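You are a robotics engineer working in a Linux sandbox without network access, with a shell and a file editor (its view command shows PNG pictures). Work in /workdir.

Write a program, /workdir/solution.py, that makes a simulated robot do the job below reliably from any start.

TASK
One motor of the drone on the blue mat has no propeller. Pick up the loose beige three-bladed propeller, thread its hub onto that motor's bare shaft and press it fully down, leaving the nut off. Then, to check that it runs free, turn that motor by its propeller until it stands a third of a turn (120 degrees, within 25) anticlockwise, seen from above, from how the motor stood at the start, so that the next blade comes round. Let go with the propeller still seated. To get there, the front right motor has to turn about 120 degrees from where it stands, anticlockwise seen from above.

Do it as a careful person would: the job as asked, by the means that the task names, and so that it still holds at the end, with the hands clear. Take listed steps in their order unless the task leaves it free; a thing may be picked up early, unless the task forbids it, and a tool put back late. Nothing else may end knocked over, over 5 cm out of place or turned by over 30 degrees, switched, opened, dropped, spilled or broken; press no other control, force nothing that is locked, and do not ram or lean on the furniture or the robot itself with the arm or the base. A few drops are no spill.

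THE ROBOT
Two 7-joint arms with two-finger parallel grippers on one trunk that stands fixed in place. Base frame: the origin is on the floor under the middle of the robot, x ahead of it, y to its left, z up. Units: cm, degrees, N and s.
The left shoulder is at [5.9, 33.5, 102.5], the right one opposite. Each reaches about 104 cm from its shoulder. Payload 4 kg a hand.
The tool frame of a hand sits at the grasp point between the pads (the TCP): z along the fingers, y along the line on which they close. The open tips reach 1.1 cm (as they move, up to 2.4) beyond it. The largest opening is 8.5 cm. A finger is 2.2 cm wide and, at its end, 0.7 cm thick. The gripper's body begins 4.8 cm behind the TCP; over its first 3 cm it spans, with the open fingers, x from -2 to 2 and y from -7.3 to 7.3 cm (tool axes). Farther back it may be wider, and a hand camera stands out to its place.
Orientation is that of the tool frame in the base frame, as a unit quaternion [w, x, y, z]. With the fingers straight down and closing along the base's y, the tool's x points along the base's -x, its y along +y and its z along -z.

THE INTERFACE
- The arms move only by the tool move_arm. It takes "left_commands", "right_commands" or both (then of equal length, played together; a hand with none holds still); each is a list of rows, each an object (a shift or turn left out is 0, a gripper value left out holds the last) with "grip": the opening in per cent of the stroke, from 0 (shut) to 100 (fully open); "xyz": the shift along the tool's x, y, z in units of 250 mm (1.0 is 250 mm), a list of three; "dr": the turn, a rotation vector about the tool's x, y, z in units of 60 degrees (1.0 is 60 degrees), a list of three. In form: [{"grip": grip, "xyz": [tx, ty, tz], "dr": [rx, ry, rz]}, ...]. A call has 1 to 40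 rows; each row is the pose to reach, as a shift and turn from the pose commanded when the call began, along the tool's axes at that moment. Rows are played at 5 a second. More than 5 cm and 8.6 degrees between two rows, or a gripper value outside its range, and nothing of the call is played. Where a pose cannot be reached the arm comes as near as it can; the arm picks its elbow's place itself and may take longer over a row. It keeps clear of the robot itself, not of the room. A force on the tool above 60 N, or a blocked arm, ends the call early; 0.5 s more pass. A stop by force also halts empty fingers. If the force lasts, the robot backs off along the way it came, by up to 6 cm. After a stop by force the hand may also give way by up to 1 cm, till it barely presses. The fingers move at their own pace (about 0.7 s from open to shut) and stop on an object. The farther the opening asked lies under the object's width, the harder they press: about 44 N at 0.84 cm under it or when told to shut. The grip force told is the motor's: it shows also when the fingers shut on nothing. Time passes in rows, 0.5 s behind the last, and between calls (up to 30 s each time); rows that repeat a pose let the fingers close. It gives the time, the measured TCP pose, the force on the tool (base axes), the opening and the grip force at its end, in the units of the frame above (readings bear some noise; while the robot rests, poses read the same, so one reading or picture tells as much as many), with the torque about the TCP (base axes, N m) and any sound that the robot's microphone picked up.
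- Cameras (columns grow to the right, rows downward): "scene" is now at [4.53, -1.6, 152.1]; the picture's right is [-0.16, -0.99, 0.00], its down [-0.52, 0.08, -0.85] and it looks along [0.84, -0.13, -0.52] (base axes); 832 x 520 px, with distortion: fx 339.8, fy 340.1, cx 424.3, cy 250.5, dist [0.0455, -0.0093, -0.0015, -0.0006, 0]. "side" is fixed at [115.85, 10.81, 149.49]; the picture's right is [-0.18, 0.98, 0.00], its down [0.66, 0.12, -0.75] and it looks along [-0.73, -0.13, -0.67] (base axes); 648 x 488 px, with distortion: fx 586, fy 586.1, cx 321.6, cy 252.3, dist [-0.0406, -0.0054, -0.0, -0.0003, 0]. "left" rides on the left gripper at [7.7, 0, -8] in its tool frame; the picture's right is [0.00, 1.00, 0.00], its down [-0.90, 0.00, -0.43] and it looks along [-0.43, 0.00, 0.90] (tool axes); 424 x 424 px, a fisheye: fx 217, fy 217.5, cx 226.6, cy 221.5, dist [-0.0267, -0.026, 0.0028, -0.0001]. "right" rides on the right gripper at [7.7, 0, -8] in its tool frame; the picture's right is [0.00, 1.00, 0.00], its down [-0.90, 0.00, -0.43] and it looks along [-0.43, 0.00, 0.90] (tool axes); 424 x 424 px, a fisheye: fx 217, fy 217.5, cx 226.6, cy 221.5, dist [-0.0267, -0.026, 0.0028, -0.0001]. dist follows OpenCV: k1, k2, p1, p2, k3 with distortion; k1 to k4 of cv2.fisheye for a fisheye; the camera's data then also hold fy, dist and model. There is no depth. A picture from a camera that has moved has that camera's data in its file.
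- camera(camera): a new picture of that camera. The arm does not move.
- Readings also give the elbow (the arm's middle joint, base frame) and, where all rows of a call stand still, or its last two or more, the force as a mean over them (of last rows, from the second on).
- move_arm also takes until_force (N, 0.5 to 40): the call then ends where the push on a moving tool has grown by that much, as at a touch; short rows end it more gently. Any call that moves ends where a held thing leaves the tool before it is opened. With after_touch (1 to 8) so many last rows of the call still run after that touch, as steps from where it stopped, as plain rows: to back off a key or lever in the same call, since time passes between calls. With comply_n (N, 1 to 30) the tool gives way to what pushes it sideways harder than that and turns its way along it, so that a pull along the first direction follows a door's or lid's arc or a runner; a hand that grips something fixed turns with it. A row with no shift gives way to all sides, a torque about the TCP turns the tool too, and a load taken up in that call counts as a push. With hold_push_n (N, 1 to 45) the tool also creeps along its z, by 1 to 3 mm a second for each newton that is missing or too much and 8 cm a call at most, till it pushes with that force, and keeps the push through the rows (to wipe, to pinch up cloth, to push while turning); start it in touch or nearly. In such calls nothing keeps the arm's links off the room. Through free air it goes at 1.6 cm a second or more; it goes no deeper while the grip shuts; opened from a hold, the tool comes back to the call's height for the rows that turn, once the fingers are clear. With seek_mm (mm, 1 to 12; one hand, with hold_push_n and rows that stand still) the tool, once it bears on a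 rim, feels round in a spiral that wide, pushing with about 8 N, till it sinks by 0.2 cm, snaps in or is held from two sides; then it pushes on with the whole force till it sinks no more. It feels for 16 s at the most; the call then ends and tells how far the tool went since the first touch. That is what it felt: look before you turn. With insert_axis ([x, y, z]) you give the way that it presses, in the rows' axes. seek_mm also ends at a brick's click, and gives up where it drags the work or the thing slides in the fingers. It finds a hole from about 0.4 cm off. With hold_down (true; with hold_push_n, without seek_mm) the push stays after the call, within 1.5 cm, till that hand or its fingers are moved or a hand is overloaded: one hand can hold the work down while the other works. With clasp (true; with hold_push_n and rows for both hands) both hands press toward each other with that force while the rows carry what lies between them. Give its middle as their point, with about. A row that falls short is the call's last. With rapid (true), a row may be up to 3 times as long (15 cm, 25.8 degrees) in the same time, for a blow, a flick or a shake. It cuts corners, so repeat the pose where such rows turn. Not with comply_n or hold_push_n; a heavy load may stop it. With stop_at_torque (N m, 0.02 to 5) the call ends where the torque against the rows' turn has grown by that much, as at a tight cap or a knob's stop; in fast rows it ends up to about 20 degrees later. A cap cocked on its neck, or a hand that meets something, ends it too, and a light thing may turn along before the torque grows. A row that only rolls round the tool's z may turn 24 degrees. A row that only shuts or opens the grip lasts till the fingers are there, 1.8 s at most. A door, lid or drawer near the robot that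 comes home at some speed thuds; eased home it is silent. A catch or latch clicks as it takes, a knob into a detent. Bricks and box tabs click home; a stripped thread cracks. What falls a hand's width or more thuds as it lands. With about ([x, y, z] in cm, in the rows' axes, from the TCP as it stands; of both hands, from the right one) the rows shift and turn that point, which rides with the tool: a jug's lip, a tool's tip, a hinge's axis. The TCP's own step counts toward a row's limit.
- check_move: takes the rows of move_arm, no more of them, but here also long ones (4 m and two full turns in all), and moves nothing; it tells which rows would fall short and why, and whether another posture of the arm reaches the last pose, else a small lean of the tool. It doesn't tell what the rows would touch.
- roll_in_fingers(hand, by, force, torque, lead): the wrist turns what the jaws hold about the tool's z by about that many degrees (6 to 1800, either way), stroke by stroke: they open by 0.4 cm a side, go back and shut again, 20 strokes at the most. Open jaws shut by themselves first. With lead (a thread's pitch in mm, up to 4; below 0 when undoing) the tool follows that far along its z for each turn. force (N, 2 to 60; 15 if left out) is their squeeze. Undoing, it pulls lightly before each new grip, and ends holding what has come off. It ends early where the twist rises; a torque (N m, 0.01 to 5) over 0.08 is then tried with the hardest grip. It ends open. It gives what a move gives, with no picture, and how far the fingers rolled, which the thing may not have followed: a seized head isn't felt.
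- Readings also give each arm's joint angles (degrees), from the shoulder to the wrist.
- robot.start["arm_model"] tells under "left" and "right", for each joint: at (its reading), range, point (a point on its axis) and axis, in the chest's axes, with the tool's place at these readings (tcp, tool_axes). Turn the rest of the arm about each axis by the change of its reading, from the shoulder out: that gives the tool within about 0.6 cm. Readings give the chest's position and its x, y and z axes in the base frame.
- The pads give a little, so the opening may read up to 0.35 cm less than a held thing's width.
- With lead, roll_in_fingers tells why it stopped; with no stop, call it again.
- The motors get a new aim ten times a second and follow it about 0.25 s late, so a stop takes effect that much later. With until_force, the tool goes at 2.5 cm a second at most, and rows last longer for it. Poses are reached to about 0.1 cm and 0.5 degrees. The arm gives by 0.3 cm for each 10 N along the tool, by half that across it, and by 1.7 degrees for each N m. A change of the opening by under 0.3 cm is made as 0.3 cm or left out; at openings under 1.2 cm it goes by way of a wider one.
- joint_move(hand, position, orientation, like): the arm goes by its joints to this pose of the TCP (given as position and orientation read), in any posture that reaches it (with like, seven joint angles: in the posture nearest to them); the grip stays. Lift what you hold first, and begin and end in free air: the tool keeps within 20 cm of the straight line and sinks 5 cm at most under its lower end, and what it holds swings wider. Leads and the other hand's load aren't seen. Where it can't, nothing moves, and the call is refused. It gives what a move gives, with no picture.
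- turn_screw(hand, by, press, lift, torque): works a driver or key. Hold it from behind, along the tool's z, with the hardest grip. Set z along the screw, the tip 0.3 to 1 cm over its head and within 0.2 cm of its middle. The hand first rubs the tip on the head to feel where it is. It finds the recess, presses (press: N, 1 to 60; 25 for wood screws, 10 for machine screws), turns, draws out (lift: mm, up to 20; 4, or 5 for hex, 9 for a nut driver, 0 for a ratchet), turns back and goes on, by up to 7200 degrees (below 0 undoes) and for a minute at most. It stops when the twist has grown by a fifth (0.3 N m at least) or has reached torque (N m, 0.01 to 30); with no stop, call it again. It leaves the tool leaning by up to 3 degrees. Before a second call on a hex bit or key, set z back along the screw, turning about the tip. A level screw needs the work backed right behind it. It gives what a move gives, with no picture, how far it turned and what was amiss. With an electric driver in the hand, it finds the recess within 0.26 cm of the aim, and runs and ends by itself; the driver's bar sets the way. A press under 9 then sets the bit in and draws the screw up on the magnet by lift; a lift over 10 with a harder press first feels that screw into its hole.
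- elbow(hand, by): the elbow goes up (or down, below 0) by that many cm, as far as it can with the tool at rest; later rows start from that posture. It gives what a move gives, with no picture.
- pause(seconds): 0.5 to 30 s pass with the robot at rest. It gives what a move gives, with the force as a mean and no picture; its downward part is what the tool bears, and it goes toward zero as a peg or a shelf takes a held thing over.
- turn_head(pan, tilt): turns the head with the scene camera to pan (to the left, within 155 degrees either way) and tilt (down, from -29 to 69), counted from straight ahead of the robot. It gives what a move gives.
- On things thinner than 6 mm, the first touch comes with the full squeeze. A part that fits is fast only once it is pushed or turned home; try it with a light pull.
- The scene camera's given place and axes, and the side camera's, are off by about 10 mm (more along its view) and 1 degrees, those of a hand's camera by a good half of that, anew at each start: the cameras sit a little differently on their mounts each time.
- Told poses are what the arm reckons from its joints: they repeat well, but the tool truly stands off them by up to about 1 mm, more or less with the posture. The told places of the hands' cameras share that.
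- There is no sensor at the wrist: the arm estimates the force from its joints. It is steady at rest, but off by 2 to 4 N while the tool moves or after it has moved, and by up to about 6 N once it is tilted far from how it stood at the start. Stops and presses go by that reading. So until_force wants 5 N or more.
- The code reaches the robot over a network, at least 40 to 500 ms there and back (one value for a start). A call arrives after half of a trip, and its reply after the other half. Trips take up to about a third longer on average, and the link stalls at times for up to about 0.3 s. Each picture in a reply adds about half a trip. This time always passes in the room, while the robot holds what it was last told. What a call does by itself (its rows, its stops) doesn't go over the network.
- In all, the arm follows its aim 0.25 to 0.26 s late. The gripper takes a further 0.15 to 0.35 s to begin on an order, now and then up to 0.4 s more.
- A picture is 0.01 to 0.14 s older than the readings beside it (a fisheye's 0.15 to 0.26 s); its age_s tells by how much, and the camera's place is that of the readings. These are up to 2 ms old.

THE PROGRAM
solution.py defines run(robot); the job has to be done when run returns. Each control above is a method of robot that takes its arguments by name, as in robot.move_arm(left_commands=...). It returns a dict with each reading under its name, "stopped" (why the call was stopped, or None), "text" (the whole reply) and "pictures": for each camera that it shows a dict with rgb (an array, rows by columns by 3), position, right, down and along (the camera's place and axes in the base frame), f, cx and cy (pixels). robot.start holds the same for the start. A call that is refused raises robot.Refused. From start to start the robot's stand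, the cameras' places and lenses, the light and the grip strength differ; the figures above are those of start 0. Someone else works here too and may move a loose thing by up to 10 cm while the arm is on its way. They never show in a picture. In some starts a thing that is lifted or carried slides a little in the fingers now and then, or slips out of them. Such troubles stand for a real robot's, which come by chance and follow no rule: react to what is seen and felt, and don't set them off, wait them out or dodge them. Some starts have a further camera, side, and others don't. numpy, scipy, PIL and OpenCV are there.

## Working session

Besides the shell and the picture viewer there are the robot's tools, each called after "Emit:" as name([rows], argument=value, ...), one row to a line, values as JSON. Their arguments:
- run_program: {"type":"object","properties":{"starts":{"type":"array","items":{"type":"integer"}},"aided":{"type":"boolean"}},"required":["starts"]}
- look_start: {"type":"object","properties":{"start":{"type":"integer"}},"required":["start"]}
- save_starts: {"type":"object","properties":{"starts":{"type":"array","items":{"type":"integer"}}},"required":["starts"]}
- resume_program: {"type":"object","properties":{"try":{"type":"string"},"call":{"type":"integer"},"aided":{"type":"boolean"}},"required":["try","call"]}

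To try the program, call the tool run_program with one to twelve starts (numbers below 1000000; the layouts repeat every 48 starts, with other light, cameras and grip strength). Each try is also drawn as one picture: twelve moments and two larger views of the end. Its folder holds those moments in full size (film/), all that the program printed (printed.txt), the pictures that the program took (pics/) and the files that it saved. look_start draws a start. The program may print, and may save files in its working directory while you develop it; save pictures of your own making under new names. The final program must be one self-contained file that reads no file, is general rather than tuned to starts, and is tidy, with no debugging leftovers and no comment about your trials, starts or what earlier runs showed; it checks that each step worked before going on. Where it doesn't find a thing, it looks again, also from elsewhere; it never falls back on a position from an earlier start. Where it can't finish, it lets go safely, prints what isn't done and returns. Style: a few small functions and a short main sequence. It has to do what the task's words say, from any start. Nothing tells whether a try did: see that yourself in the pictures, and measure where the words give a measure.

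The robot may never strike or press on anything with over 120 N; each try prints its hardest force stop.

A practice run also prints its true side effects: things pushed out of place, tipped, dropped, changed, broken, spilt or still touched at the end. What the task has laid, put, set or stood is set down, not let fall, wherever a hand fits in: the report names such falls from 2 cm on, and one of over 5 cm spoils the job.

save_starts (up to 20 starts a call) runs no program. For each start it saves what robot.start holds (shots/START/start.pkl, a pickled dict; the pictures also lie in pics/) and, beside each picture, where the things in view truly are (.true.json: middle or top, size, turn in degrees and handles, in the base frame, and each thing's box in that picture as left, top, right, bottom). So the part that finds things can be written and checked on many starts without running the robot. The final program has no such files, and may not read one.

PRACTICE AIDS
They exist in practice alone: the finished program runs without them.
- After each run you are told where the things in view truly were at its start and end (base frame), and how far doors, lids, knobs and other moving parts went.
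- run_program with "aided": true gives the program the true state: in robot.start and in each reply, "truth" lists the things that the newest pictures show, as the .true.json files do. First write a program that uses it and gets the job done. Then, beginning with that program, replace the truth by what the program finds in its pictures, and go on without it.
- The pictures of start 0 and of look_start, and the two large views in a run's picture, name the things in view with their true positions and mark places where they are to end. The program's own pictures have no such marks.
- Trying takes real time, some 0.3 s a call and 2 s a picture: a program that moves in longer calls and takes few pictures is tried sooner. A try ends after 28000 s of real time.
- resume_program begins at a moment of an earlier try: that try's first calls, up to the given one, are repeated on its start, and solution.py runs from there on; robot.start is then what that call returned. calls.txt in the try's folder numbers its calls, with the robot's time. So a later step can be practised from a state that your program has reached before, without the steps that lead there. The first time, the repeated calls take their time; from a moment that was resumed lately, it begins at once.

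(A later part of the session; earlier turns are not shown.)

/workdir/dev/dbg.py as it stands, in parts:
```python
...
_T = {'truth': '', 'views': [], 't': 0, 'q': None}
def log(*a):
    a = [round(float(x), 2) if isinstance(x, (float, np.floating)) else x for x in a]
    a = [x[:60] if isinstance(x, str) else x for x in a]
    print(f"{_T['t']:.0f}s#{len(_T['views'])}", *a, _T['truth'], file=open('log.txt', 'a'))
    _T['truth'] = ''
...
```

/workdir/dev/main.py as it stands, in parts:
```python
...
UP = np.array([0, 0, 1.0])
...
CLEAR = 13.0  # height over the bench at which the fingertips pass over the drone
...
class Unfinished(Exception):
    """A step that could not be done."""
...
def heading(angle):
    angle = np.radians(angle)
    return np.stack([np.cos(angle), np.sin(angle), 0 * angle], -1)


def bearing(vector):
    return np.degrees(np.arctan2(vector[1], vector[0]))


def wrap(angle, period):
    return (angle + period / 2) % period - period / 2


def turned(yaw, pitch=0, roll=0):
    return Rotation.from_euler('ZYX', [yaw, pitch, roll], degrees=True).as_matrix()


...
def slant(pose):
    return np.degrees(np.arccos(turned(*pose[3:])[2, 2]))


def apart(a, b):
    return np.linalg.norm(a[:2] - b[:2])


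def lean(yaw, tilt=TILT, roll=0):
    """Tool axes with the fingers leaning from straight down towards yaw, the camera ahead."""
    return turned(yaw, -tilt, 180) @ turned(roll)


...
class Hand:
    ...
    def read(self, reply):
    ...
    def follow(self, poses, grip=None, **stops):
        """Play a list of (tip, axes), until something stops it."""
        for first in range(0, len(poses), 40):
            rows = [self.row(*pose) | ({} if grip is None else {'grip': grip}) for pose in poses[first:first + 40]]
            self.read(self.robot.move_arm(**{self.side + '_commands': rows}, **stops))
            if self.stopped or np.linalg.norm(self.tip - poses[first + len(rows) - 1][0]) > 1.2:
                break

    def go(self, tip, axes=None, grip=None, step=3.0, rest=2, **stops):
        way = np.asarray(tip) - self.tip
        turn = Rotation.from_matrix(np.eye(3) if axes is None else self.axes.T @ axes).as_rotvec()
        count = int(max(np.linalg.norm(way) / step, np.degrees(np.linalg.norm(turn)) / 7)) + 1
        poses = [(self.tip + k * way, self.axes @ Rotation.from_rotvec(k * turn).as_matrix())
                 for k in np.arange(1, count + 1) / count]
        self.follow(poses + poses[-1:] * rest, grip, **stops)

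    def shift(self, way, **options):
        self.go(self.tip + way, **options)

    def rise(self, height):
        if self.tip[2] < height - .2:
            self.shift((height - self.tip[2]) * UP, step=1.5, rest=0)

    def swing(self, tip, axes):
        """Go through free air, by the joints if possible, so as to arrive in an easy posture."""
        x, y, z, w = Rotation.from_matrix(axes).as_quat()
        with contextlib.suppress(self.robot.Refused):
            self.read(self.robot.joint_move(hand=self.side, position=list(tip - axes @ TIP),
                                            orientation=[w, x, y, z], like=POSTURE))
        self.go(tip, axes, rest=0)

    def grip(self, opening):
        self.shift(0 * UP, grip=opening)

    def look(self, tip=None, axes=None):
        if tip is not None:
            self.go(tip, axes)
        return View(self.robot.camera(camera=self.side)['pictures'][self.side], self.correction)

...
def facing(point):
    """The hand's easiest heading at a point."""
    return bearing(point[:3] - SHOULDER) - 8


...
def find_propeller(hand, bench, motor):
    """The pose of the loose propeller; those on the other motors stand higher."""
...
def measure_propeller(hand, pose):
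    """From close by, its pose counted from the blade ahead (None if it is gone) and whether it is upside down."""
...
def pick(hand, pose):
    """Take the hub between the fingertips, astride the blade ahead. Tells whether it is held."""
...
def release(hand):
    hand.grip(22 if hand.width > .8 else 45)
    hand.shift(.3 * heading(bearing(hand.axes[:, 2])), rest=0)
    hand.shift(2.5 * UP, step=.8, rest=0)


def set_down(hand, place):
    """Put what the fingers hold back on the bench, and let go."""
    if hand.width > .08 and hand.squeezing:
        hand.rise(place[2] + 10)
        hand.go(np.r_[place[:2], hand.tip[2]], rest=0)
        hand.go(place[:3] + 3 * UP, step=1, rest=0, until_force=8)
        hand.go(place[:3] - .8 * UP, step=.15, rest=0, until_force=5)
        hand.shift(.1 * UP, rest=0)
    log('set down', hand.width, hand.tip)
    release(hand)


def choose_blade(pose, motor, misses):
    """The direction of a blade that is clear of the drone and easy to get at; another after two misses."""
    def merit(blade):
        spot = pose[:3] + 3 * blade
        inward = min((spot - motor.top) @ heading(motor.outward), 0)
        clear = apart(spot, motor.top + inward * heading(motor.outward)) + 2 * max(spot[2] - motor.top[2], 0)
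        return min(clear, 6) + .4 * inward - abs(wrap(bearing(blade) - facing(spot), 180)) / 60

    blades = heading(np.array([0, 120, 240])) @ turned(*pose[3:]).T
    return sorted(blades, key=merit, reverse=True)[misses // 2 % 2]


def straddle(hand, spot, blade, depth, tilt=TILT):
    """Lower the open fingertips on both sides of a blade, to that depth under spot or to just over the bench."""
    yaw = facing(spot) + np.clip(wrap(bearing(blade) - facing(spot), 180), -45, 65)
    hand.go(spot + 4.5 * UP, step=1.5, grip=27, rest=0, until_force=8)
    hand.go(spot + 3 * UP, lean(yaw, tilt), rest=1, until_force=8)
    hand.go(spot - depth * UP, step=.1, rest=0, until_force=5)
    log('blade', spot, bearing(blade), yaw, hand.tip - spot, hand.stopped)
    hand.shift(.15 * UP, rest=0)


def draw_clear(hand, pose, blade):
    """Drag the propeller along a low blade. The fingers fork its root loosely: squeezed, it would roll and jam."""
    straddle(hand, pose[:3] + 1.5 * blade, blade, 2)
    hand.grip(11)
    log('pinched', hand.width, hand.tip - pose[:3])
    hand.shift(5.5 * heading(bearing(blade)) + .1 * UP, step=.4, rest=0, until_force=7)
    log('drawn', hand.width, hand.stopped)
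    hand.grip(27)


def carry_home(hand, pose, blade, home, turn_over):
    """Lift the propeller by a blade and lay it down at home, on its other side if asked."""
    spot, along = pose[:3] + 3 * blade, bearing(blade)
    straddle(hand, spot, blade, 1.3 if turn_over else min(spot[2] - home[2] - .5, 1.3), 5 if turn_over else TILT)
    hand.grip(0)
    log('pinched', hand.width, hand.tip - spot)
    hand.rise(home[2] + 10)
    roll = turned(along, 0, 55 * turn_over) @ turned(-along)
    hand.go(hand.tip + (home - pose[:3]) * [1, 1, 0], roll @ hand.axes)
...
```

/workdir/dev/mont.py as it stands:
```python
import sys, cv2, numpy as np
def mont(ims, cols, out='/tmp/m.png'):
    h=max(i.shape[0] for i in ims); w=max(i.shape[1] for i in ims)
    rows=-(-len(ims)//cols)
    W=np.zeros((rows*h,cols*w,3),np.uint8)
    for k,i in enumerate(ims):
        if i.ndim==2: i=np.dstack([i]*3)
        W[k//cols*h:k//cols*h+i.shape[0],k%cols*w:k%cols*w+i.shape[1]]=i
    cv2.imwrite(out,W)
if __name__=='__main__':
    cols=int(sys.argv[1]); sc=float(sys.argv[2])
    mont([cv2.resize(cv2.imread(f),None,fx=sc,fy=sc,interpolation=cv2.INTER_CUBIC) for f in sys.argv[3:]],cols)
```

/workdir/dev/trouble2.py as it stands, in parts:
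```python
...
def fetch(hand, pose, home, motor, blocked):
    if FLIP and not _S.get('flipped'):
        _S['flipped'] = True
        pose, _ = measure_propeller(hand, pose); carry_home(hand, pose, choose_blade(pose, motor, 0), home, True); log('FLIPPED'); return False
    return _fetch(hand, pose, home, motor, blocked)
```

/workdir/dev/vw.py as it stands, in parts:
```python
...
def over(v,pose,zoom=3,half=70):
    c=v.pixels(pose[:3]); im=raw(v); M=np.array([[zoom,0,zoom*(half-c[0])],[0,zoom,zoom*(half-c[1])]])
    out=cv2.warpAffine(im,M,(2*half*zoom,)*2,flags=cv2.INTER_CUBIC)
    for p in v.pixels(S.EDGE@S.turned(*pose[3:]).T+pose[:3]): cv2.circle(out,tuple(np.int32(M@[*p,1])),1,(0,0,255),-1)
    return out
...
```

View /tmp/m.png

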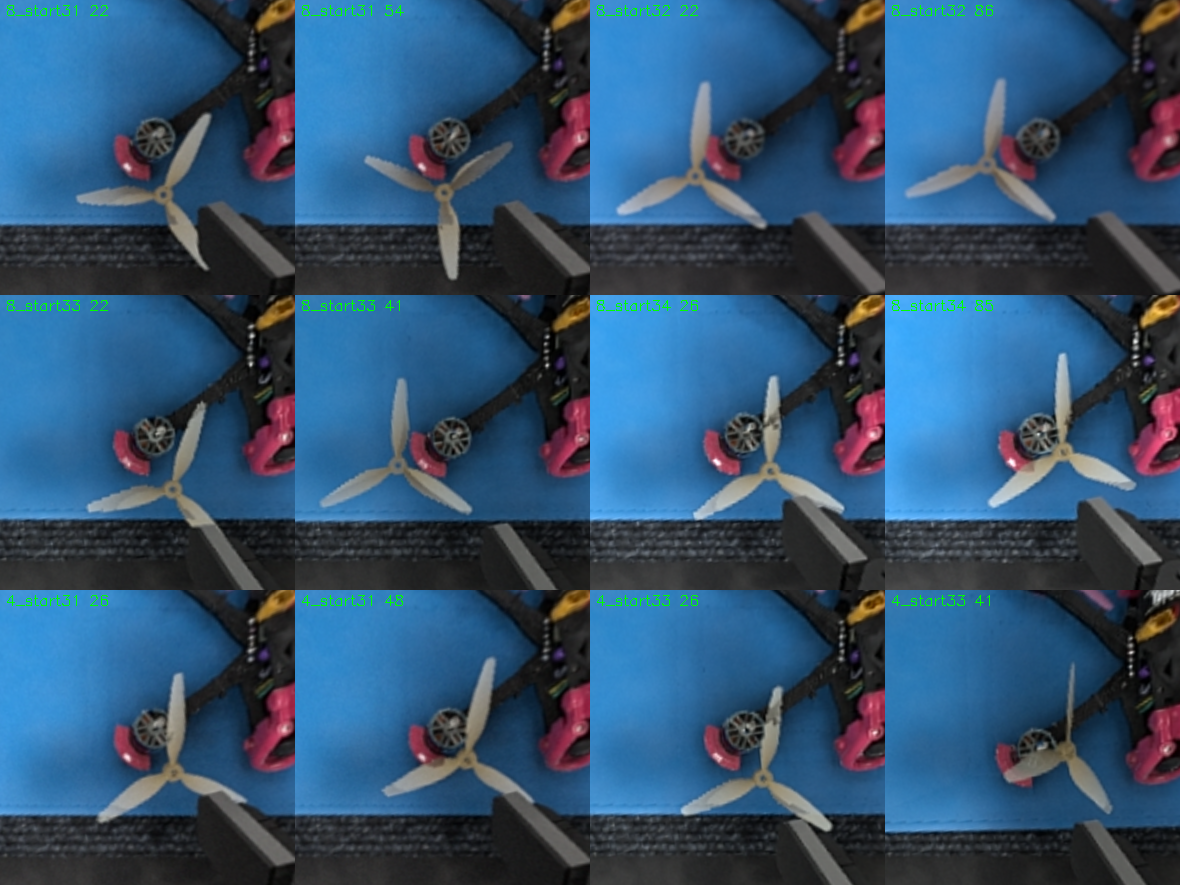

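```bash
cd /workdir; cat dev/exp_drag.py; grep -n "pinched\|drawn\|TRIAL" runs/037_start32/log.txt | tr -s ' ' | cut -c1-140 | head -20
```

```text
# ---- drag experiments (development only)
def mount(hand, mat, motor):
    home = None; last = None
    for trial in TRIALS + [None]:
        pose = find_propeller(hand, mat[2], motor); pose, inv = measure_propeller(hand, pose)
        if pose is None: log('RES lost'); continue
        if last is not None: log('RES', *last[0], 'moved', turned(-last[2]) @ (pose[:3] - last[1][:3]), 'yaw', wrap(pose[3] - last[1][3], 120), 'inv', inv)
        if trial is None: break
        home = pose[:3] + [-3, -3, 0] if home is None else home
        want = bearing(home - pose[:3])
        along = want + wrap(pose[3] - want, 120)
        r, opening, back, tilt, lift = trial
        spot = pose[:3] + r * heading(along)
        yaw = facing(spot) + np.clip(wrap(along - facing(spot), 180), -50, 60)
        hand.go(spot + 3 * UP, lean(yaw, tilt), grip=26, rest=1)
        hand.go(spot + .6 * UP, rest=1)
        hand.go(spot - 1.2 * UP, step=.08, rest=0, until_force=5); z = hand.tip[2] - spot[2]
        hand.shift(back * UP, rest=0)
        hand.grip(opening); w0, z1 = hand.width, hand.tip[2] - spot[2]
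        t0 = hand.tip
        hand.shift(6.5 * heading(along) + lift * UP, step=.4, rest=0, until_force=8)
        last = (trial, 'off', round(wrap(along - yaw, 360)), 'z', np.array([z, z1]), 'w', np.array([w0, hand.width]), 'went', np.linalg.norm(hand.tip - t0), str(hand.stopped)[:5]), pose, along
        release(hand)
    raise Unfinished('experiment over')
```

```bash
cd /workdir; grep -h " blade\|pinched\|set down" runs/034_start3[1-4]/log.txt runs/031_start3[06]/log.txt | tr -s ' ' | sed 's/\[ /[/g; s/ \]/]/g; s/touch F\[[^]]*\]/touch/; s/|.*//; s/^[0-9]*s//' | awk '/ blade /{b=$0; sub(/ blade/,"",b); next} /pinched/{print b, "=> w", $3}' | cut -c1-130 | head -50; grep -n "pinched\|DROPPED\| motor " runs/034_start34/log.txt | tr -s ' ' | cut -c1-130 | head
```

```text
#26 30.5 [2.58 0.22 1.52] [0.6 -0.48 -0.64] [-2.42 1.25 5.23] None  => w 0.0
#32 30.37 [-1.41 -3.6 -1.03] [0.02 0.16 -0.99] [0.03 -0.16 1.05] touch  => w 0.72
#48 36.17 [-1.93 -3.29 -1.21] [0.05 0.21 -0.98] [-0.05 -0.21 1.19] touch  => w 0.32
#64 39.94 [2.3 -0.1 1.93] [0.47 -0.6 -0.65] [-2. 1.87 5.7] None  => w 0.0
#70 40.08 [3.06 -0.14 2.58] [0.47 -0.59 -0.65] [-1.95 1.9 5.81] None  => w 0.0
#76 40.08 [-1.25 -2.55 -0.99] [-0.04 0.29 -0.96] [-0.42 -1.04 5.14] None  => w 0.0
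#82 40.11 [2.29 -0.1 1.93] [0.47 -0.59 -0.65] [-2. 1.84 5.73] None  => w 0.0
#88 40.24 [-1.65 -3.39 -1.33] [0.07 0.15 -0.99] [-0.05 -0.18 0.67] touch  => w 0.36
#94 42.77 [-2.63 -2.63 -1.46] [0.16 0.16 -0.97] [-0.06 -0.1 0.82] touch  => w 0.29
#103 2.03 [-2.97 -0.4 0.1] [0.25 0.03 -0.97] [-0.19 -0.04 0.86] touch  => w 0.55
#112 2.52 [-3.95 0.58 0.16] [0.23 -0.03 -0.97] [-0.17 -0.02 0.8] touch  => w 0.72
#121 3.46 [-2.81 1.03 0.15] [0.2 -0.07 -0.98] [-0.18 0.09 0.91] touch  => w 0.55
#127 16.14 [-3.45 1.92 -0.65] [0.16 -0.09 -0.98] [-0.1 0.11 1.23] touch  => w 0.0
#136 2.24 [-2.71 1.28 0.11] [0.17 -0.08 -0.98] [-0.17 0.05 0.95] touch  => w 0.68
#142 19.62 [-3.11 2.4 -0.73] [0.12 -0.09 -0.99] [-0. 0.17 1.08] touch  => w 0.47
#148 20.59 [3.74 0.1 1.41] [0.25 0.01 -0.97] [-0.81 -0.08 3.18] touch  => w 0.0
#154 20.45 [2.81 0.07 1.05] [0.25 0.01 -0.97] [-0.86 0.01 3.26] touch  => w 0.0
#25 10.99 [-1.89 -2.31 -0.3] [0.12 0.19 -0.97] [-0.11 -0.17 1.07] touch  => w 0.72
#40 10.6 [-2.19 -2.04 -0.21] [0.16 0.2 -0.97] [-0.26 -0.25 1.17] touch  => w 0.6
#49 9.12 [0.04 2.98 0.31] [0.18 0.12 -0.98] [-0.4 -0.31 2.7] touch  => w 0.0
#58 9.43 [-3.46 -1.9 -0.64] [0.22 0.12 -0.97] [-0.27 -0.06 1.27] touch  => w 0.0
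#67 13.84 [-2.6 -1.46 -0.34] [0.22 0.14 -0.97] [-0.28 -0.17 1.25] touch  => w 0.0
#76 14.68 [0.05 2.9 0.76] [0.23 0.14 -0.96] [-0.49 -0.29 2.44] touch  => w 0.0
#85 14.14 [0.06 3.88 0.98] [0.27 0.15 -0.95] [-0.51 -0.3 2.33] touch  => w 0.0
#94 14.69 [-2.62 -1.41 -0.4] [0.22 0.12 -0.97] [-0.25 -0.11 1.32] touch  => w 0.0
#103 15.02 [-2.63 -1.39 -0.4] [0.22 0.12 -0.97] [-0.31 -0.17 1.35] touch  => w 0.0
#109 15.59 [0.07 2.89 0.81] [0.03 0.09 -1.] [0.02 -0.22 3.77] touch  => w 0.0
#115 15.5 [0.09 3.85 1.07] [0.09 0.11 -0.99] [-0.23 -0.13 2.45] touch  => w 0.0
#121 15.36 [-2.63 -1.37 -0.43] [0.22 0.12 -0.97] [-0.32 -0.1 1.35] touch  => w 0.0
#127 16.11 [0.08 2.88 0.83] [0.04 0.1 -0.99] [-0.11 -0.22 2.7] touch  => w 0.0
#133 15.61 [0.12 3.85 1.08] [0.09 0.11 -0.99] [-0.19 -0.28 2.44] touch  => w 0.0
#139 16.36 [-2.64 -1.36 -0.42] [0.23 0.12 -0.97] [-0.26 -0.18 1.29] touch  => w 0.0
#145 16.14 [0.15 2.88 0.83] [0.05 0.1 -0.99] [-0.2 -0.28 2.68] touch  => w 0.0
#151 16.01 [0.2 3.84 1.1] [0.1 0.12 -0.99] [-0.23 -0.19 2.41] touch  => w 0.0
#157 16.05 [-2.67 -1.29 -0.47] [0.23 0.11 -0.97] [-0.26 -0.19 1.42] touch  => w 0.0
#29 12.55 [-1.81 -2.37 -0.32] [0.11 0.15 -0.98] [-0.14 -0.1 1.01] touch  => w 0.76
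#41 35.41 [-0.92 2.3 1.69] [0.47 0.11 -0.88] [-0.35 -0.13 0.78] touch  => w 0.48
#25 0.85 [2.99 -0.17 0.04] [0.25 -0.01 -0.97] [-0.72 0.1 3.47] touch  => w 0.0
#34 0.29 [3.99 -0.23 0.02] [0.25 -0.01 -0.97] [-0.64 0.09 2.37] touch  => w 0.0
#43 1.1 [-1.65 -2.51 -0.06] [0.11 0.16 -0.98] [-0.32 -0.56 3.35] touch  => w 0.0
#52 0.81 [3. -0.17 0.03] [0.25 -0.01 -0.97] [-0.91 0.09 3.44] touch  => w 0.0
#61 0.48 [3.99 -0.23 0.03] [0.25 -0.01 -0.97] [-0.74 0.09 2.61] touch  => w 0.0
#70 0.38 [-1.65 -2.51 -0.02] [0.11 0.16 -0.98] [-0.4 -0.5 3.24] touch  => w 0.0
#79 0.35 [2.99 -0.17 0.01] [0.25 -0.01 -0.97] [-0.88 0.03 3.51] touch  => w 0.0
#88 0.54 [3.99 -0.23 0.03] [0.25 -0.01 -0.97] [-0.37 0.07 1.56] touch  => w 0.52
#97 13.94 [-1.21 3.69 0.94] [0.17 0.06 -0.98] [0.01 -0.05 0.24] None  => w 1.16
#129 24.24 [-0.22 -2.73 1.23] [0. 0.05 -1.] [0.06 -0.12 2.29] touch  => w 1.28
#23 23.13 [2.74 -0.33 1.18] [0.26 -0.38 -0.89] [-1.18 0.95 9.1] None  => w 0.0
#29 23.19 [-1.07 2.75 -0.55] [0.02 -0.02 -1.] [0.12 0.13 0.72] touch  => w 1.44
#39 43.35 [-2.62 -1.35 0.57] [0.31 0.63 -0.72] [0.03 -0.09 -0.01] None  => w 1.37
4:42s#10 motor 0.72 [75.23 -7.9 83.56 40.05] 
13:78s#16 DROPPED 1 [-1.94 2.22 3.5 ] | T [75.0, -4.7, 81.1] y-96.0 t0 M[75.3, -8.0] -0.2
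27:130s#25 pinched 0.0 [-0.8 0.1 3.49] 
41:194s#34 pinched 0.0 [-0.69 0.03 2.5 ] 
55:258s#43 pinched 0.0 [-0.33 -0.55 3.36] 
69:319s#52 pinched 0.0 [-0.89 0.1 3.44] 
83:382s#61 pinched 0.0 [-0.81 0.06 2.74] 
97:445s#70 pinched 0.0 [-0.4 -0.5 3.24] 
111:508s#79 pinched 0.0 [-0.87 0.03 3.51] 
125:575s#88 pinched 0.52 [-0.28 0.02 1.99] 
```

```bash
cd /workdir; cat > dev/exp_press.py <<'E'

# ---- press-and-drag and tip-pinch experiments (development only)
def mount(hand, mat, motor):
    pose = find_propeller(hand, mat[2], motor); pose, inv = measure_propeller(hand, pose); pick(hand, pose)
    base = motor.top + [0, 8.5, -2.3]
    set_down(hand, base)
    pose[:3] = base; last = None
    for trial in TRIALS + [None]:
        hand.rise(mat[2] + 9)
        new, inv = measure_propeller(hand, pose)
        if new is None: new, inv = measure_propeller(hand, find_propeller(hand, mat[2], motor))
        pose = new
        if last is not None: log('RES', *last[0], 'moved', turned(-last[2]) @ (pose[:3] - last[1][:3]), 'yaw', wrap(pose[3] - last[1][3], 120), inv, pose[:3] - motor.top)
        if trial is None: break
        if trial[0] == 'press':
            _, r, tilt, extra, way = trial
            along = way + wrap(pose[3] - way, 120); spot = pose[:3] + r * heading(along)
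            hand.go(spot + 2.5 * UP, lean(facing(spot), tilt), grip=0, rest=1)
            hand.go(spot - 1 * UP, step=.08, rest=0, until_force=5); z = hand.tip[2] - motor.top[2]; F0 = _T['F']
            t0 = hand.tip
            hand.follow([(t0 - extra * UP + s * heading(way), hand.axes) for s in np.arange(0, 3.01, .3)], until_force=14)
            last = (trial, 'z', z, F0, _T['F'], 'went', np.linalg.norm(hand.tip - t0), str(hand.stopped)[:5]), pose.copy(), way
            hand.shift(2 * UP, rest=0); pose[:2] += 1.5 * heading(way)[:2]
        else:
            _, r, tilt, back, way = trial
            along = way + wrap(pose[3] - way, 120); spot = pose[:3] + turned(along) @ [r, .2, 0]
            yaw = facing(spot) + np.clip(wrap(along - facing(spot), 180), -65, 65)
            hand.go(spot + 2.5 * UP, lean(yaw, tilt), grip=25, rest=1)
            hand.go(spot - 1.2 * UP, step=.08, rest=0, until_force=5); z = hand.tip[2] - motor.top[2]
            hand.shift(back * UP, rest=0); hand.grip(0); w0 = hand.width; t0 = hand.tip
            hand.shift(3 * UP, step=.5); w1 = hand.width; hand.look(); log('LIFT')
            hand.go(t0 + (base - pose[:3]) * [1, 1, 0] + 3 * UP); hand.shift(-3.2 * UP, step=.15, rest=0, until_force=5); release(hand)
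            last = (trial, 'off', round(wrap(along - yaw, 180)), 'z', z, 'w', np.array([w0, w1])), pose.copy(), 0
            if w1 > .3: pose[:2] = base[:2]
    raise Unfinished('experiment over')
E
(cat dev/main.py dev/dbg.py; cat <<'E'
TRIALS=[('press',0,35,0,90),('press',0,35,.15,270),('press',0,55,.15,0),('press',0,55,.3,180),('press',2.2,35,.15,100),('press',2.2,35,.15,260),
('tip',5.8,35,.1,0),('tip',5.8,35,.1,120),('tip',5.8,35,.1,240),('tip',5.2,35,.1,0),('tip',5.2,35,.2,120),('tip',5.8,35,.2,240)]
E
cat dev/exp_press.py) > solution.py; python3 -m py_compile solution.py
```

```text
(no output)
```

Emit:
run_program(starts=[32], aided=true)

```text
start 32: the program ran to its end; ended at 632 s after 347 calls; force stops 0; side effects: none; picture: runs/039_start32/film.png
truly, at the start (base frame, cm): front right motor middle [75.3, -3.0, 83.1], turned to -0.0 degrees (shut 0.0, open 360.0); propeller middle [62.3, 9.5, 80.4], turned -90.0 degrees; propeller nut middle [74.8, -21.1, 84.8], turned -90.0 degrees; propeller middle [74.6, -22.5, 84.2], turned -90.0 degrees; printed camera mount middle [69.5, 17.0, 81.2], turned -90.0 degrees; front left motor middle [74.8, -21.1, 83.1], turned to -0.0 degrees (shut 0.0, open 360.0)
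truly, at the end (base frame, cm): front right motor middle [75.3, -3.0, 83.1], turned to 3.4 degrees (shut 0.0, open 360.0); propeller middle [78.1, 4.7, 81.1], turned 151.0 degrees; solder reel middle [79.5, 17.0, 84.3], turned to -0.0 degrees (shut 0.0, open 360.0); propeller nut middle [88.9, -3.3, 84.8], turned -90.0 degrees; propeller middle [89.8, -2.6, 84.2], turned -90.0 degrees; solder dispenser middle [78.6, 17.0, 82.9], turned -90.0 degrees; rear right motor middle [88.9, -3.3, 83.1], turned to 0.0 degrees (shut 0.0, open 360.0); front battery strap middle [84.1, -12.3, 86.5], turned to -0.1 degrees (shut -12.0, open 35.0); rear battery strap middle [86.7, -11.7, 86.5], turned to 0.0 degrees (shut -12.0, open 35.0); printed camera mount middle [69.5, 17.0, 81.2], turned -90.0 degrees; racing drone middle [81.9, -12.2, 85.3], turned 117.0 degrees; board holder middle [89.5, 17.5, 81.3], turned -90.0 degrees; outer screw box lid middle [97.9, 6.1, 81.2], turned to -0.0 degrees (shut 0.0, open 150.0); circuit board middle [70.0, 24.0, 80.6], turned -90.0 degrees; silicone work mat middle [84.8, -12.5, 80.8], turned -90.0 degrees; inner screw box lid middle [97.9, -1.5, 81.2], turned to -0.0 degrees (shut 0.0, open 150.0)
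truly, parts that move: front right motor turns from 0 (shut) to 360 (open) degrees: -0 at the start, -0.1 to 3.4 on the way, 3.4 at the end; front left motor turns from 0 (shut) to 360 (open) degrees: -0 at the start, -0 to -0 on the way, 0 at the end; front battery strap turns from -12 (shut) to 35 (open) degrees: -0 at the start, -0.1 to -0 on the way, -0.1 at the end; rear battery strap turns from -12 (shut) to 35 (open) degrees: 0 at the start, 0 to 0 on the way, 0 at the end; rear right motor turns from 0 (shut) to 360 (open) degrees: -0 at the start, -0 to -0 on the way, 0 at the end; rear left motor turns from 0 (shut) to 360 (open) degrees: -0 at the start, -0 to -0 on the way, -0 at the end; solder reel turns from 0 (shut) to 360 (open) degrees: -0 at the start, -0 to -0 on the way, -0 at the end; inner screw box lid turns from 0 (shut) to 150 (open) degrees: -0 at the start, -0 to -0 on the way, -0 at the end
Not done: threading the propeller, pressing it down, turning the motor (experiment over).
```

```bash
cd /workdir; grep "RES\|LIFT\|STOP\|SHORT\|set down\| motor " runs/039_start32/log.txt | tr -s ' ' | sed 's/\[ /[/g; s/ \]/]/g; s/ M\[[^]]*\].*//' | cut -c1-210
```

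```text
50s#10 motor 0.65 [75.23 -3.03 83.67 39.64] 
94s#15 set down 1.25 [75.18 5.47 81.] 
147s#26 RES ('press', 0, 35, 0, 90) z -2.28 [-1.7 -0.8 2.] [-1.6 0.2 0.3] went 3.04 None moved [0.05 -0.01 -0.06] yaw -0.13 False [-0.21 8.43 -2.6] 
170s#29 RES ('press', 0, 35, 0.15, 270) z -2.25 [-1.6 0.1 1.9] [-1.5 0.5 0.1] went 3.01 None moved [0.12 -0.04 0.03] yaw -3.53 False [-0.25 8.31 -2.57] 
195s#32 RES ('press', 0, 55, 0.15, 0) z -2.28 [-2.1 0.9 1.6] [-2.5 -0.7 2.5] went 2.98 None moved [0.13 0.01 0.01] yaw -0.25 False [-0.12 8.32 -2.56] 
236s#40 RES ('press', 0, 55, 0.3, 180) z -2.29 [-2.4 -0.2 2.6] [-1.5 0.6 1.3] went 3.01 None moved [0.13 0.01 -0.08] yaw -0.08 False [-0.25 8.32 -2.64] 
276s#48 RES ('press', 2.2, 35, 0.15, 100) z -2.44 [0. 0.7 2.] [-1.7 -0.1 0.6] went 2.97 None moved [0.01 -0.02 0.05] yaw 3.5 False [-0.23 8.33 -2.59] 
317s#56 RES ('press', 2.2, 35, 0.15, 260) z -2.47 [-1.5 0.2 2.8] [-1.2 0.5 1.6] went 3.04 None moved [0.06 0.03 0.02] yaw 0.62 False [-0.21 8.26 -2.56] 
335s#57 LIFT | T [76.3, 5.4, 85.9] y-129.0 t65
373s#65 RES ('tip', 5.8, 35, 0.1, 0) off 0 z -2.93 w [0.2 0.2] moved [-0.33 2.31 0.] yaw -22.38 False [-0.54 10.58 -2.56] 
393s#66 LIFT | T [73.8, 6.2, 86.4] y-115.0 t64
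434s#74 RES ('tip', 5.8, 35, 0.1, 120) off 9 z -3.12 w [0.15 0.15] moved [-2.49 -2.71 0.05] yaw -34.34 False [-3.03 7.87 -2.51] 
453s#75 LIFT | T [71.8, 4.1, 87.5] y-167.0 t75
475s#78 RES ('tip', 5.8, 35, 0.1, 240) off 0 z -3.11 w [0.28 0.12] moved [3.9 -1.89 -0.] yaw -17.48 False [0.87 5.98 -2.51] 
495s#79 LIFT | T [76.4, 1.7, 84.1] y-164.0 t1
532s#87 RES ('tip', 5.2, 35, 0.1, 0) off 0 z -2.96 w [0.95 0.95] moved [-2.27 3.64 0.02] yaw -16.31 False [-1.4 9.63 -2.49] 
551s#88 LIFT | T [74.1, 5.7, 81.1] y-177.0 t0
574s#91 RES ('tip', 5.2, 35, 0.2, 120) off 0 z -2.78 w [0. 0.] moved [0.41 0.43 0.02] yaw 2.26 False [-0.99 10.05 -2.48] 
593s#92 LIFT | T [75.4, 5.7, 85.3] y117.0 t75
594s#92 STOP ght hand): the held thing left the tool; the commanded pose is now the measured one [75.88 -0.2 83.88] 
629s#100 RES ('tip', 5.8, 35, 0.2, 240) off 11 z -2.94 w [0.35 0.07] moved [4.67 -1.29 -0.09] yaw -31.03 False [3.68 8.76 -2.57] 
```

```bash
cd /workdir; grep -n "pinched\|blade\| close\|set down\|STOP\|fallen" runs/034_start34/log.txt | sed -n '28,62p' | tr -s ' ' | sed 's/\[ /[/g; s/ \]/]/g; s/touch F\[[^]]*\]/touch/' | cut -c1-170 | grep -v " close.*XX" | head -24
```

```text
94:413s#67 fallen 49.92 [-1.69 3.76 -2.97] [-2.17 7.52 2.] 7.78 
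95:424s#70 close 40.29 0.87 43.54 [73.64 -4.33 80.99 -3.33 -0.15 0.35] | T [75.0, -4.7, 81.1] y-96.0 t0 M[75.2, -8.1] -8.0
96:442s#70 blade 0.38 [-1.65 -2.51 -0.02] [0.11 0.16 -0.98] [-0.4 -0.5 3.24] touch 
97:445s#70 pinched 0.0 [-0.4 -0.5 3.24] 
98:450s#70 set down 0.0 [59.56 2.8 90.33] 
108:476s#76 fallen 49.87 [-1.61 3.82 -3.13] [-3.21 3.68 -1.38] 3.93 
109:487s#79 close 41.27 0.87 46.3 [73.66 -4.31 80.91 -3.34 -0.2 -0.29] | T [75.0, -4.7, 81.1] y-96.0 t0 M[75.2, -8.1] -8.4
110:505s#79 blade 0.35 [2.99 -0.17 0.01] [0.25 -0.01 -0.97] [-0.88 0.03 3.51] touch 
111:508s#79 pinched 0.0 [-0.87 0.03 3.51] 
112:512s#79 set down 0.0 [64.3 4.57 90.36] 
122:540s#85 fallen 49.81 [-1.57 3.82 -3.23] [-4.55 -0.17 -5.4] 5.4 
123:552s#88 close 42.05 0.87 48.48 [73.64 -4.31 80.89 -3.28 -0.45 0.3] | T [75.0, -4.7, 81.1] y-96.0 t0 M[75.2, -8.1] -8.3
124:572s#88 blade 0.54 [3.99 -0.23 0.03] [0.25 -0.01 -0.97] [-0.37 0.07 1.56] touch 
125:575s#88 pinched 0.52 [-0.28 0.02 1.99] 
126:576s#88 STOP ght hand): the held thing left the tool; the commanded pose is now the measured one [78.6 -4.57 84.78] 
127:578s#88 set down 0.0 [65.86 4.57 84.78] 
136:607s#94 fallen 49.0 [-1.03 3.17 -2.61] [-11.97 8.08 5.62] 9.83 
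137:617s#97 close 37.22 0.91 43.51 [74.1 -4.69 81.04 -11.75 4.18 13.3] | T [75.4, -5.3, 81.1] y-106.0 t12 M[75.2, -8.3] -10.0
138:637s#97 blade 13.94 [-1.21 3.69 0.94] [0.17 0.06 -0.98] [0.01 -0.05 0.24] None 
139:640s#97 pinched 1.16 [0.12 0. 0.22] 
141:651s#97 set down 0.16 [59.8 9.46 86.48] 
147:674s#102 close 49.02 0.88 52.7 [59.74 6.86 82.23 -37.96 1. 1.55] | T [60.7, 5.7, 82.2] y-131.0 t2 M[60.9, -0.5] -10.0
151:697s#103 set down 0.0 [74.29 -6.17 90.55] 
189:802s#129 blade 24.24 [-0.22 -2.73 1.23] [0. 0.05 -1.] [0.06 -0.12 2.29] touch 
```

```bash
cd /workdir; sed -n '138,146p' runs/034_start34/log.txt | tr -s ' ' | cut -c1-170; grep -n "6[345][0-9]\.[0-9]* s\| 6[345][0-9]\.[0-9]" runs/034_start34/calls.txt | cut -c1-150 | head -20; python3 dev/vw.py 034_start34 95 97 98
```

```text
637s#97 blade 13.94 [-1.21 3.69 0.94] [ 0.17 0.06 -0.98] [ 0.01 -0.05 0.24] None 
640s#97 pinched 1.16 [0.12 0. 0.22] 
646s#97 SOUND heard: thud 
651s#97 set down 0.16 [59.8 9.46 86.48] 
663s#97 UNFINISHED the propeller did not go onto the shaft 
667s#99 peak [59.83 7.3 80.55 80. ] 0.92 | T [60.7, 5.7, 82.2] y-131.0 t2 M[60.9, -0.5] -10.0
667s#99 peak [ 77.83 -2.9 80.55 100. ] 0.44 
667s#99 peak [ 73.43 -23.9 80.55 65. ] 0.44 
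667s#99 prop [59.83 7.3 80.55 80. ] 75.49 [59.72 6.83 82.2 81.86 -2.27 -0.34] 
422:422 631.8 s move_arm
423:423 637.3 s move_arm
424:424 638.1 s move_arm
425:425 640.0 s move_arm
426:426 642.0 s move_arm
427:427 644.2 s move_arm
428:428 645.1 s move_arm
429:429 646.1 s move_arm
430:430 648.8 s move_arm
431:431 650.6 s move_arm
432:432 651.4 s move_arm
433:433 653.3 s move_arm
434:434 654.1 s move_arm
435:435 655.6 s move_arm
436:436 657.4 s move_arm
```

View /tmp/m.png

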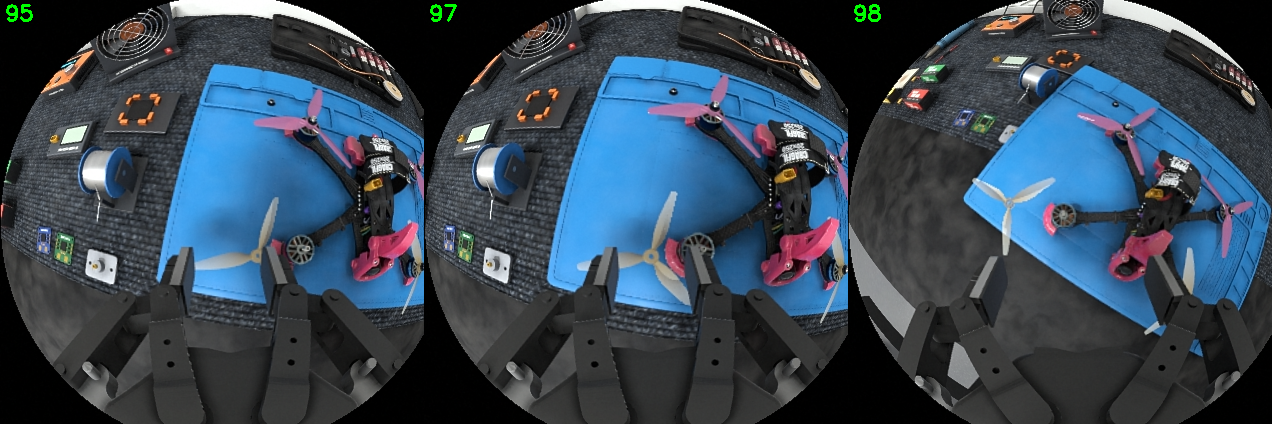

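```bash
cd /workdir; cat > solution.py <<'E'
import numpy as np, cv2
def run(robot):
    r = robot.start
    print(r['right_position'], r['right_force'], r['right_moment'], r['right_width'], r['stopped'])
    ims = []
    for c in ('right', 'scene', 'side'):
        try: im = robot.camera(camera=c)['pictures'][c]['rgb'][..., ::-1]
        except Exception as e: continue
        ims.append(cv2.resize(im, (int(im.shape[1] * 480 / im.shape[0]), 480)))
    cv2.imwrite('look.png', np.hstack(ims))
E
```

```text
(no output)
```

Emit:
resume_program(try="034_start34", call=426)

```text
start 34: the program ran to its end; ended at 643 s after 3 calls; force stops 0; side effects: mat was pushed out of place; prop fr is still touched; picture: runs/040_start34/film.png
truly, at the start (base frame, cm): front right motor middle [75.3, -8.0, 83.1], turned to -0.0 degrees (shut 0.0, open 360.0); propeller middle [62.3, 4.5, 80.4], turned -90.0 degrees
truly, at the end (base frame, cm): front right motor middle [76.0, -8.5, 90.7], turned to -10.0 degrees (shut 0.0, open 360.0); propeller middle [75.5, -5.0, 89.1], turned -104.0 degrees; solder reel middle [79.5, 12.0, 84.3], turned to -0.0 degrees (shut 0.0, open 360.0); printed camera mount middle [69.5, 12.0, 81.2], turned -90.0 degrees; solder dispenser middle [78.6, 12.0, 82.9], turned -90.0 degrees; propeller middle [90.1, -7.5, 87.2], turned -88.0 degrees; rear right motor middle [88.9, -8.3, 86.4], turned to -0.0 degrees (shut 0.0, open 360.0); propeller nut middle [89.5, -8.3, 88.1], turned -88.0 degrees; racing drone middle [83.3, -17.4, 90.7], turned 117.0 degrees; front battery strap middle [85.8, -17.4, 91.1], turned to -0.5 degrees (shut -12.0, open 35.0); rear battery strap middle [88.2, -16.7, 90.4], turned to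 0.4 degrees (shut -12.0, open 35.0); propeller nut middle [92.8, -4.0, 83.0], turned -89.0 degrees; silicone work mat middle [84.5, -17.5, 85.6], turned -89.0 degrees; circuit board middle [70.0, 19.0, 80.6], turned -90.0 degrees; board holder middle [89.5, 12.5, 81.3], turned -90.0 degrees; propeller middle [76.5, -27.9, 91.9], turned -88.0 degrees
truly, parts that move: front right motor turns from 0 (shut) to 360 (open) degrees: -0 at the start, -12.5 to -0 on the way, -10 at the end; front left motor turns from 0 (shut) to 360 (open) degrees: -0 at the start, -0 to -0 on the way, -0 at the end; front battery strap turns from -12 (shut) to 35 (open) degrees: -0 at the start, -0.5 to -0 on the way, -0.5 at the end; rear battery strap turns from -12 (shut) to 35 (open) degrees: 0 at the start, 0 to 0.4 on the way, 0.4 at the end; solder reel turns from 0 (shut) to 360 (open) degrees: -0 at the start, -0 to -0 on the way, -0 at the end; rear right motor turns from 0 (shut) to 360 (open) degrees: -0 at the start, -0 to -0 on the way, -0 at the end; rear left motor turns from 0 (shut) to 360 (open) degrees: -0 at the start, -0 to -0 on the way, -0 at the end; inner screw box lid turns from 0 (shut) to 150 (open) degrees: -0 at the start, -0 to -0 on the way, -0 at the end
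[73.0, -1.15, 92.31] [1.7, -1.6, -7.1] [-0.11, -0.56, -0.24] 0.84 None
```

```bash
cd /workdir; cp runs/040_start34/look.png /tmp/m.png; python3 -c "
import cv2; im=cv2.imread('/tmp/m.png'); print(im.shape); cv2.imwrite('/tmp/m.png', im[:, :1250])"
```

```text
(480, 1885, 3)
```

View /tmp/m.png

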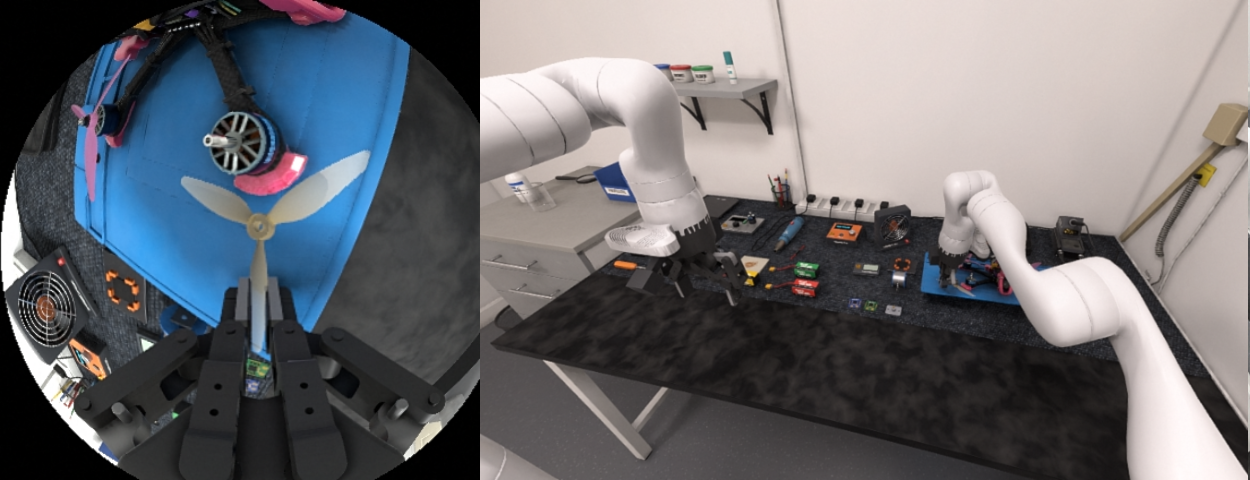

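```bash
cd /workdir; cp dev/main.py dev/main_038.py; python3 - <<'E'
s=open('dev/main.py').read()
a=s.index('def choose_blade('); b=s.index('def mount(')
new='''def choose_blade(pose, motor, misses):
    """A spot near the tip of a blade that is raised, clear of the drone and easy to face; another after each miss."""
    def merit(spot):
        inward = min((spot - motor.top) @ heading(motor.outward), 0)
        by_arm = apart(spot, motor.top + inward * heading(motor.outward)) < 2.5
        room = spot[2] - motor.top[2] + (1.3 if by_arm else 2.7)
        askew = abs(wrap(bearing(spot - pose[:3]) - facing(spot), 180))
        return 4 * min(room, .6) + min(np.linalg.norm(spot - motor.top), 4.5) + .2 * inward - askew / 60

    spots = [pose[:3] + turned(*pose[3:]) @ turned(blade) @ [5.7, .2, .1] for blade in (0, 120, 240)]
    log('merits', np.array([[*(spot - motor.top), merit(spot)] for spot in spots]).round(1).tolist())
    return sorted(spots, key=merit, reverse=True)[misses % 3]


def move_by_blade(hand, pose, spot, home, turn_over):
    """Pinch a blade at spot and lay the propeller down at home, on its other side if asked."""
    along = bearing(spot - pose[:3])
    axes = lean(facing(spot) + np.clip(wrap(along - facing(spot), 180), -65, 65))
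    hand.rise(home[2] + 9)
    hand.go(np.r_[spot[:2], hand.tip[2]], axes, grip=24)
    hand.go(spot + 1.5 * UP, step=1, rest=0, until_force=8)
    hand.go(spot - .9 * UP, step=.08, rest=0, until_force=5)
    log('blade', spot - pose[:3], hand.tip - spot, hand.stopped)
    hand.shift(.1 * UP, rest=0)
    hand.grip(0)
    pinch = hand.tip
    log('pinched', hand.width)
    if .04 < hand.width < 1.15:
        hand.shift(3 * UP, step=.3, rest=0, until_force=5)
    if hand.stopped or hand.tip[2] < pinch[2] + 2:
        # Either nothing is held, or something that hangs on the drone or the mat.
        log('not lifted', hand.width, hand.stopped)
        hand.go(pinch, step=.5, rest=0, until_force=8)
        release(hand)
        return
    # The pinch stands the blade on edge, so a little more roll tips the propeller over.
    hand.rise(home[2] + CLEAR)
    roll = turned(along, 0, 55 * turn_over) @ turned(-along)
    hand.go(hand.tip + (home - pose[:3]) * [1, 1, 0], roll @ hand.axes)
    set_down(hand, np.r_[hand.tip[:2], home[2]])
    hand.rise(home[2] + CLEAR + 5)
    hand.swing(hand.tip, lean(facing(home)))


def fetch(hand, pose, home, motor, misses):
    """Take the propeller by its hub if it lies fit for that, else lay it out afresh. Tells whether it is held."""
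    pose, inverted = measure_propeller(hand, pose)
    if pose is None:
        return False
    if inverted or slant(pose) > 13 or apart(pose, motor.top) < (8 if misses % 2 else 4.7):
        move_by_blade(hand, pose, choose_blade(pose, motor, misses), home, inverted)
    elif pick(hand, pose):
        return True
    else:
        set_down(hand, home)
    return False


'''
s=s[:a]+new+s[b:]
s=s.replace("if hand.width > .08 and hand.squeezing:","if hand.width > .04 and hand.squeezing:")
open('dev/main.py','w').write(s)
t=open('dev/trouble2.py').read()
t=t.replace("carry_home(hand, pose, choose_blade(pose, motor, 0), home, True)","move_by_blade(hand, pose, choose_blade(pose, motor, 0), home, True)")
open('dev/trouble2.py','w').write(t)
E
cat > dev/lg2.sh <<'E'
#!/bin/bash
# recovery log
for d in "$@"; do echo "== $d"; python3 - "$d" <<'P'
import sys,re,numpy as np
L=open(f'/workdir/runs/{sys.argv[1]}/log.txt').read().split('\n'); out=''; top=None
def arr(s): return np.array(s.split(),float)
def f(a): return '('+' '.join(f'{x:.1f}' for x in a)+')'
for l in L:
    w=l.split(); 
    if len(w)<2: continue
    k=w[0].split('#')[1]; A=re.findall(r'\[([^]]*)\]',l)
    if w[1]=='motor' and float(w[2])>.45: top=arr(A[0])[:3]
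    elif w[1] in('DROPPED','FLIPPED','UNFINISHED'): out+='\n'+w[1]
    elif w[1]=='close':
        p=arr(A[0]); t=re.search(r' t(\d+)',l); m=re.search(r'M\[[^]]*\] (\S+)',l)
        out+=f"\n #{k} {f(p[:3]-top)} y{p[3]:.0f} p{p[4]:.0f} r{p[5]:.0f} inv{w[3]} t{t and t.group(1)} M{m and m.group(1)}"+(' WEAK' if min(float(w[2]),float(w[4]))<=18 else '')
    elif w[1]=='blade': s=arr(A[0]); d=arr(A[1]); out+=f" blade{np.degrees(np.arctan2(s[1],s[0])):.0f} h{p[2]+s[2]-top[2]:.1f} d{d[2]:.1f}"+('' if 'touch' in l else ' free')+(' OFF'+f(d[:2]) if np.linalg.norm(d[:2])>.35 else '')
    elif w[1]=='pinched': out+=' w'+w[2]
    elif w[1]=='not': out+=' NOT'+(' touch' if 'touch' in l else '')
    elif w[1]=='set' : out+=' down'+w[3]
    elif w[1]=='gripped': out+=' hub'+w[2]
    elif w[1]=='STOP': out+=' STOP:'+l.split('): ')[-1][:24]
    elif w[1]=='SHORT': out+=' SHORT'
    elif w[1]=='lowered': out+=' lowered'+f(arr(A[-2 if 'touch' in l else -1]))
    elif w[1]=='to': out+=' togo'+w[3]
print(out.strip())
P
done
E
(cat dev/main.py dev/dbg.py; echo "DROPS=3; FLIP=False"; cat dev/trouble2.py) > solution.py; python3 -m py_compile solution.py
```

```text
(no output)
```

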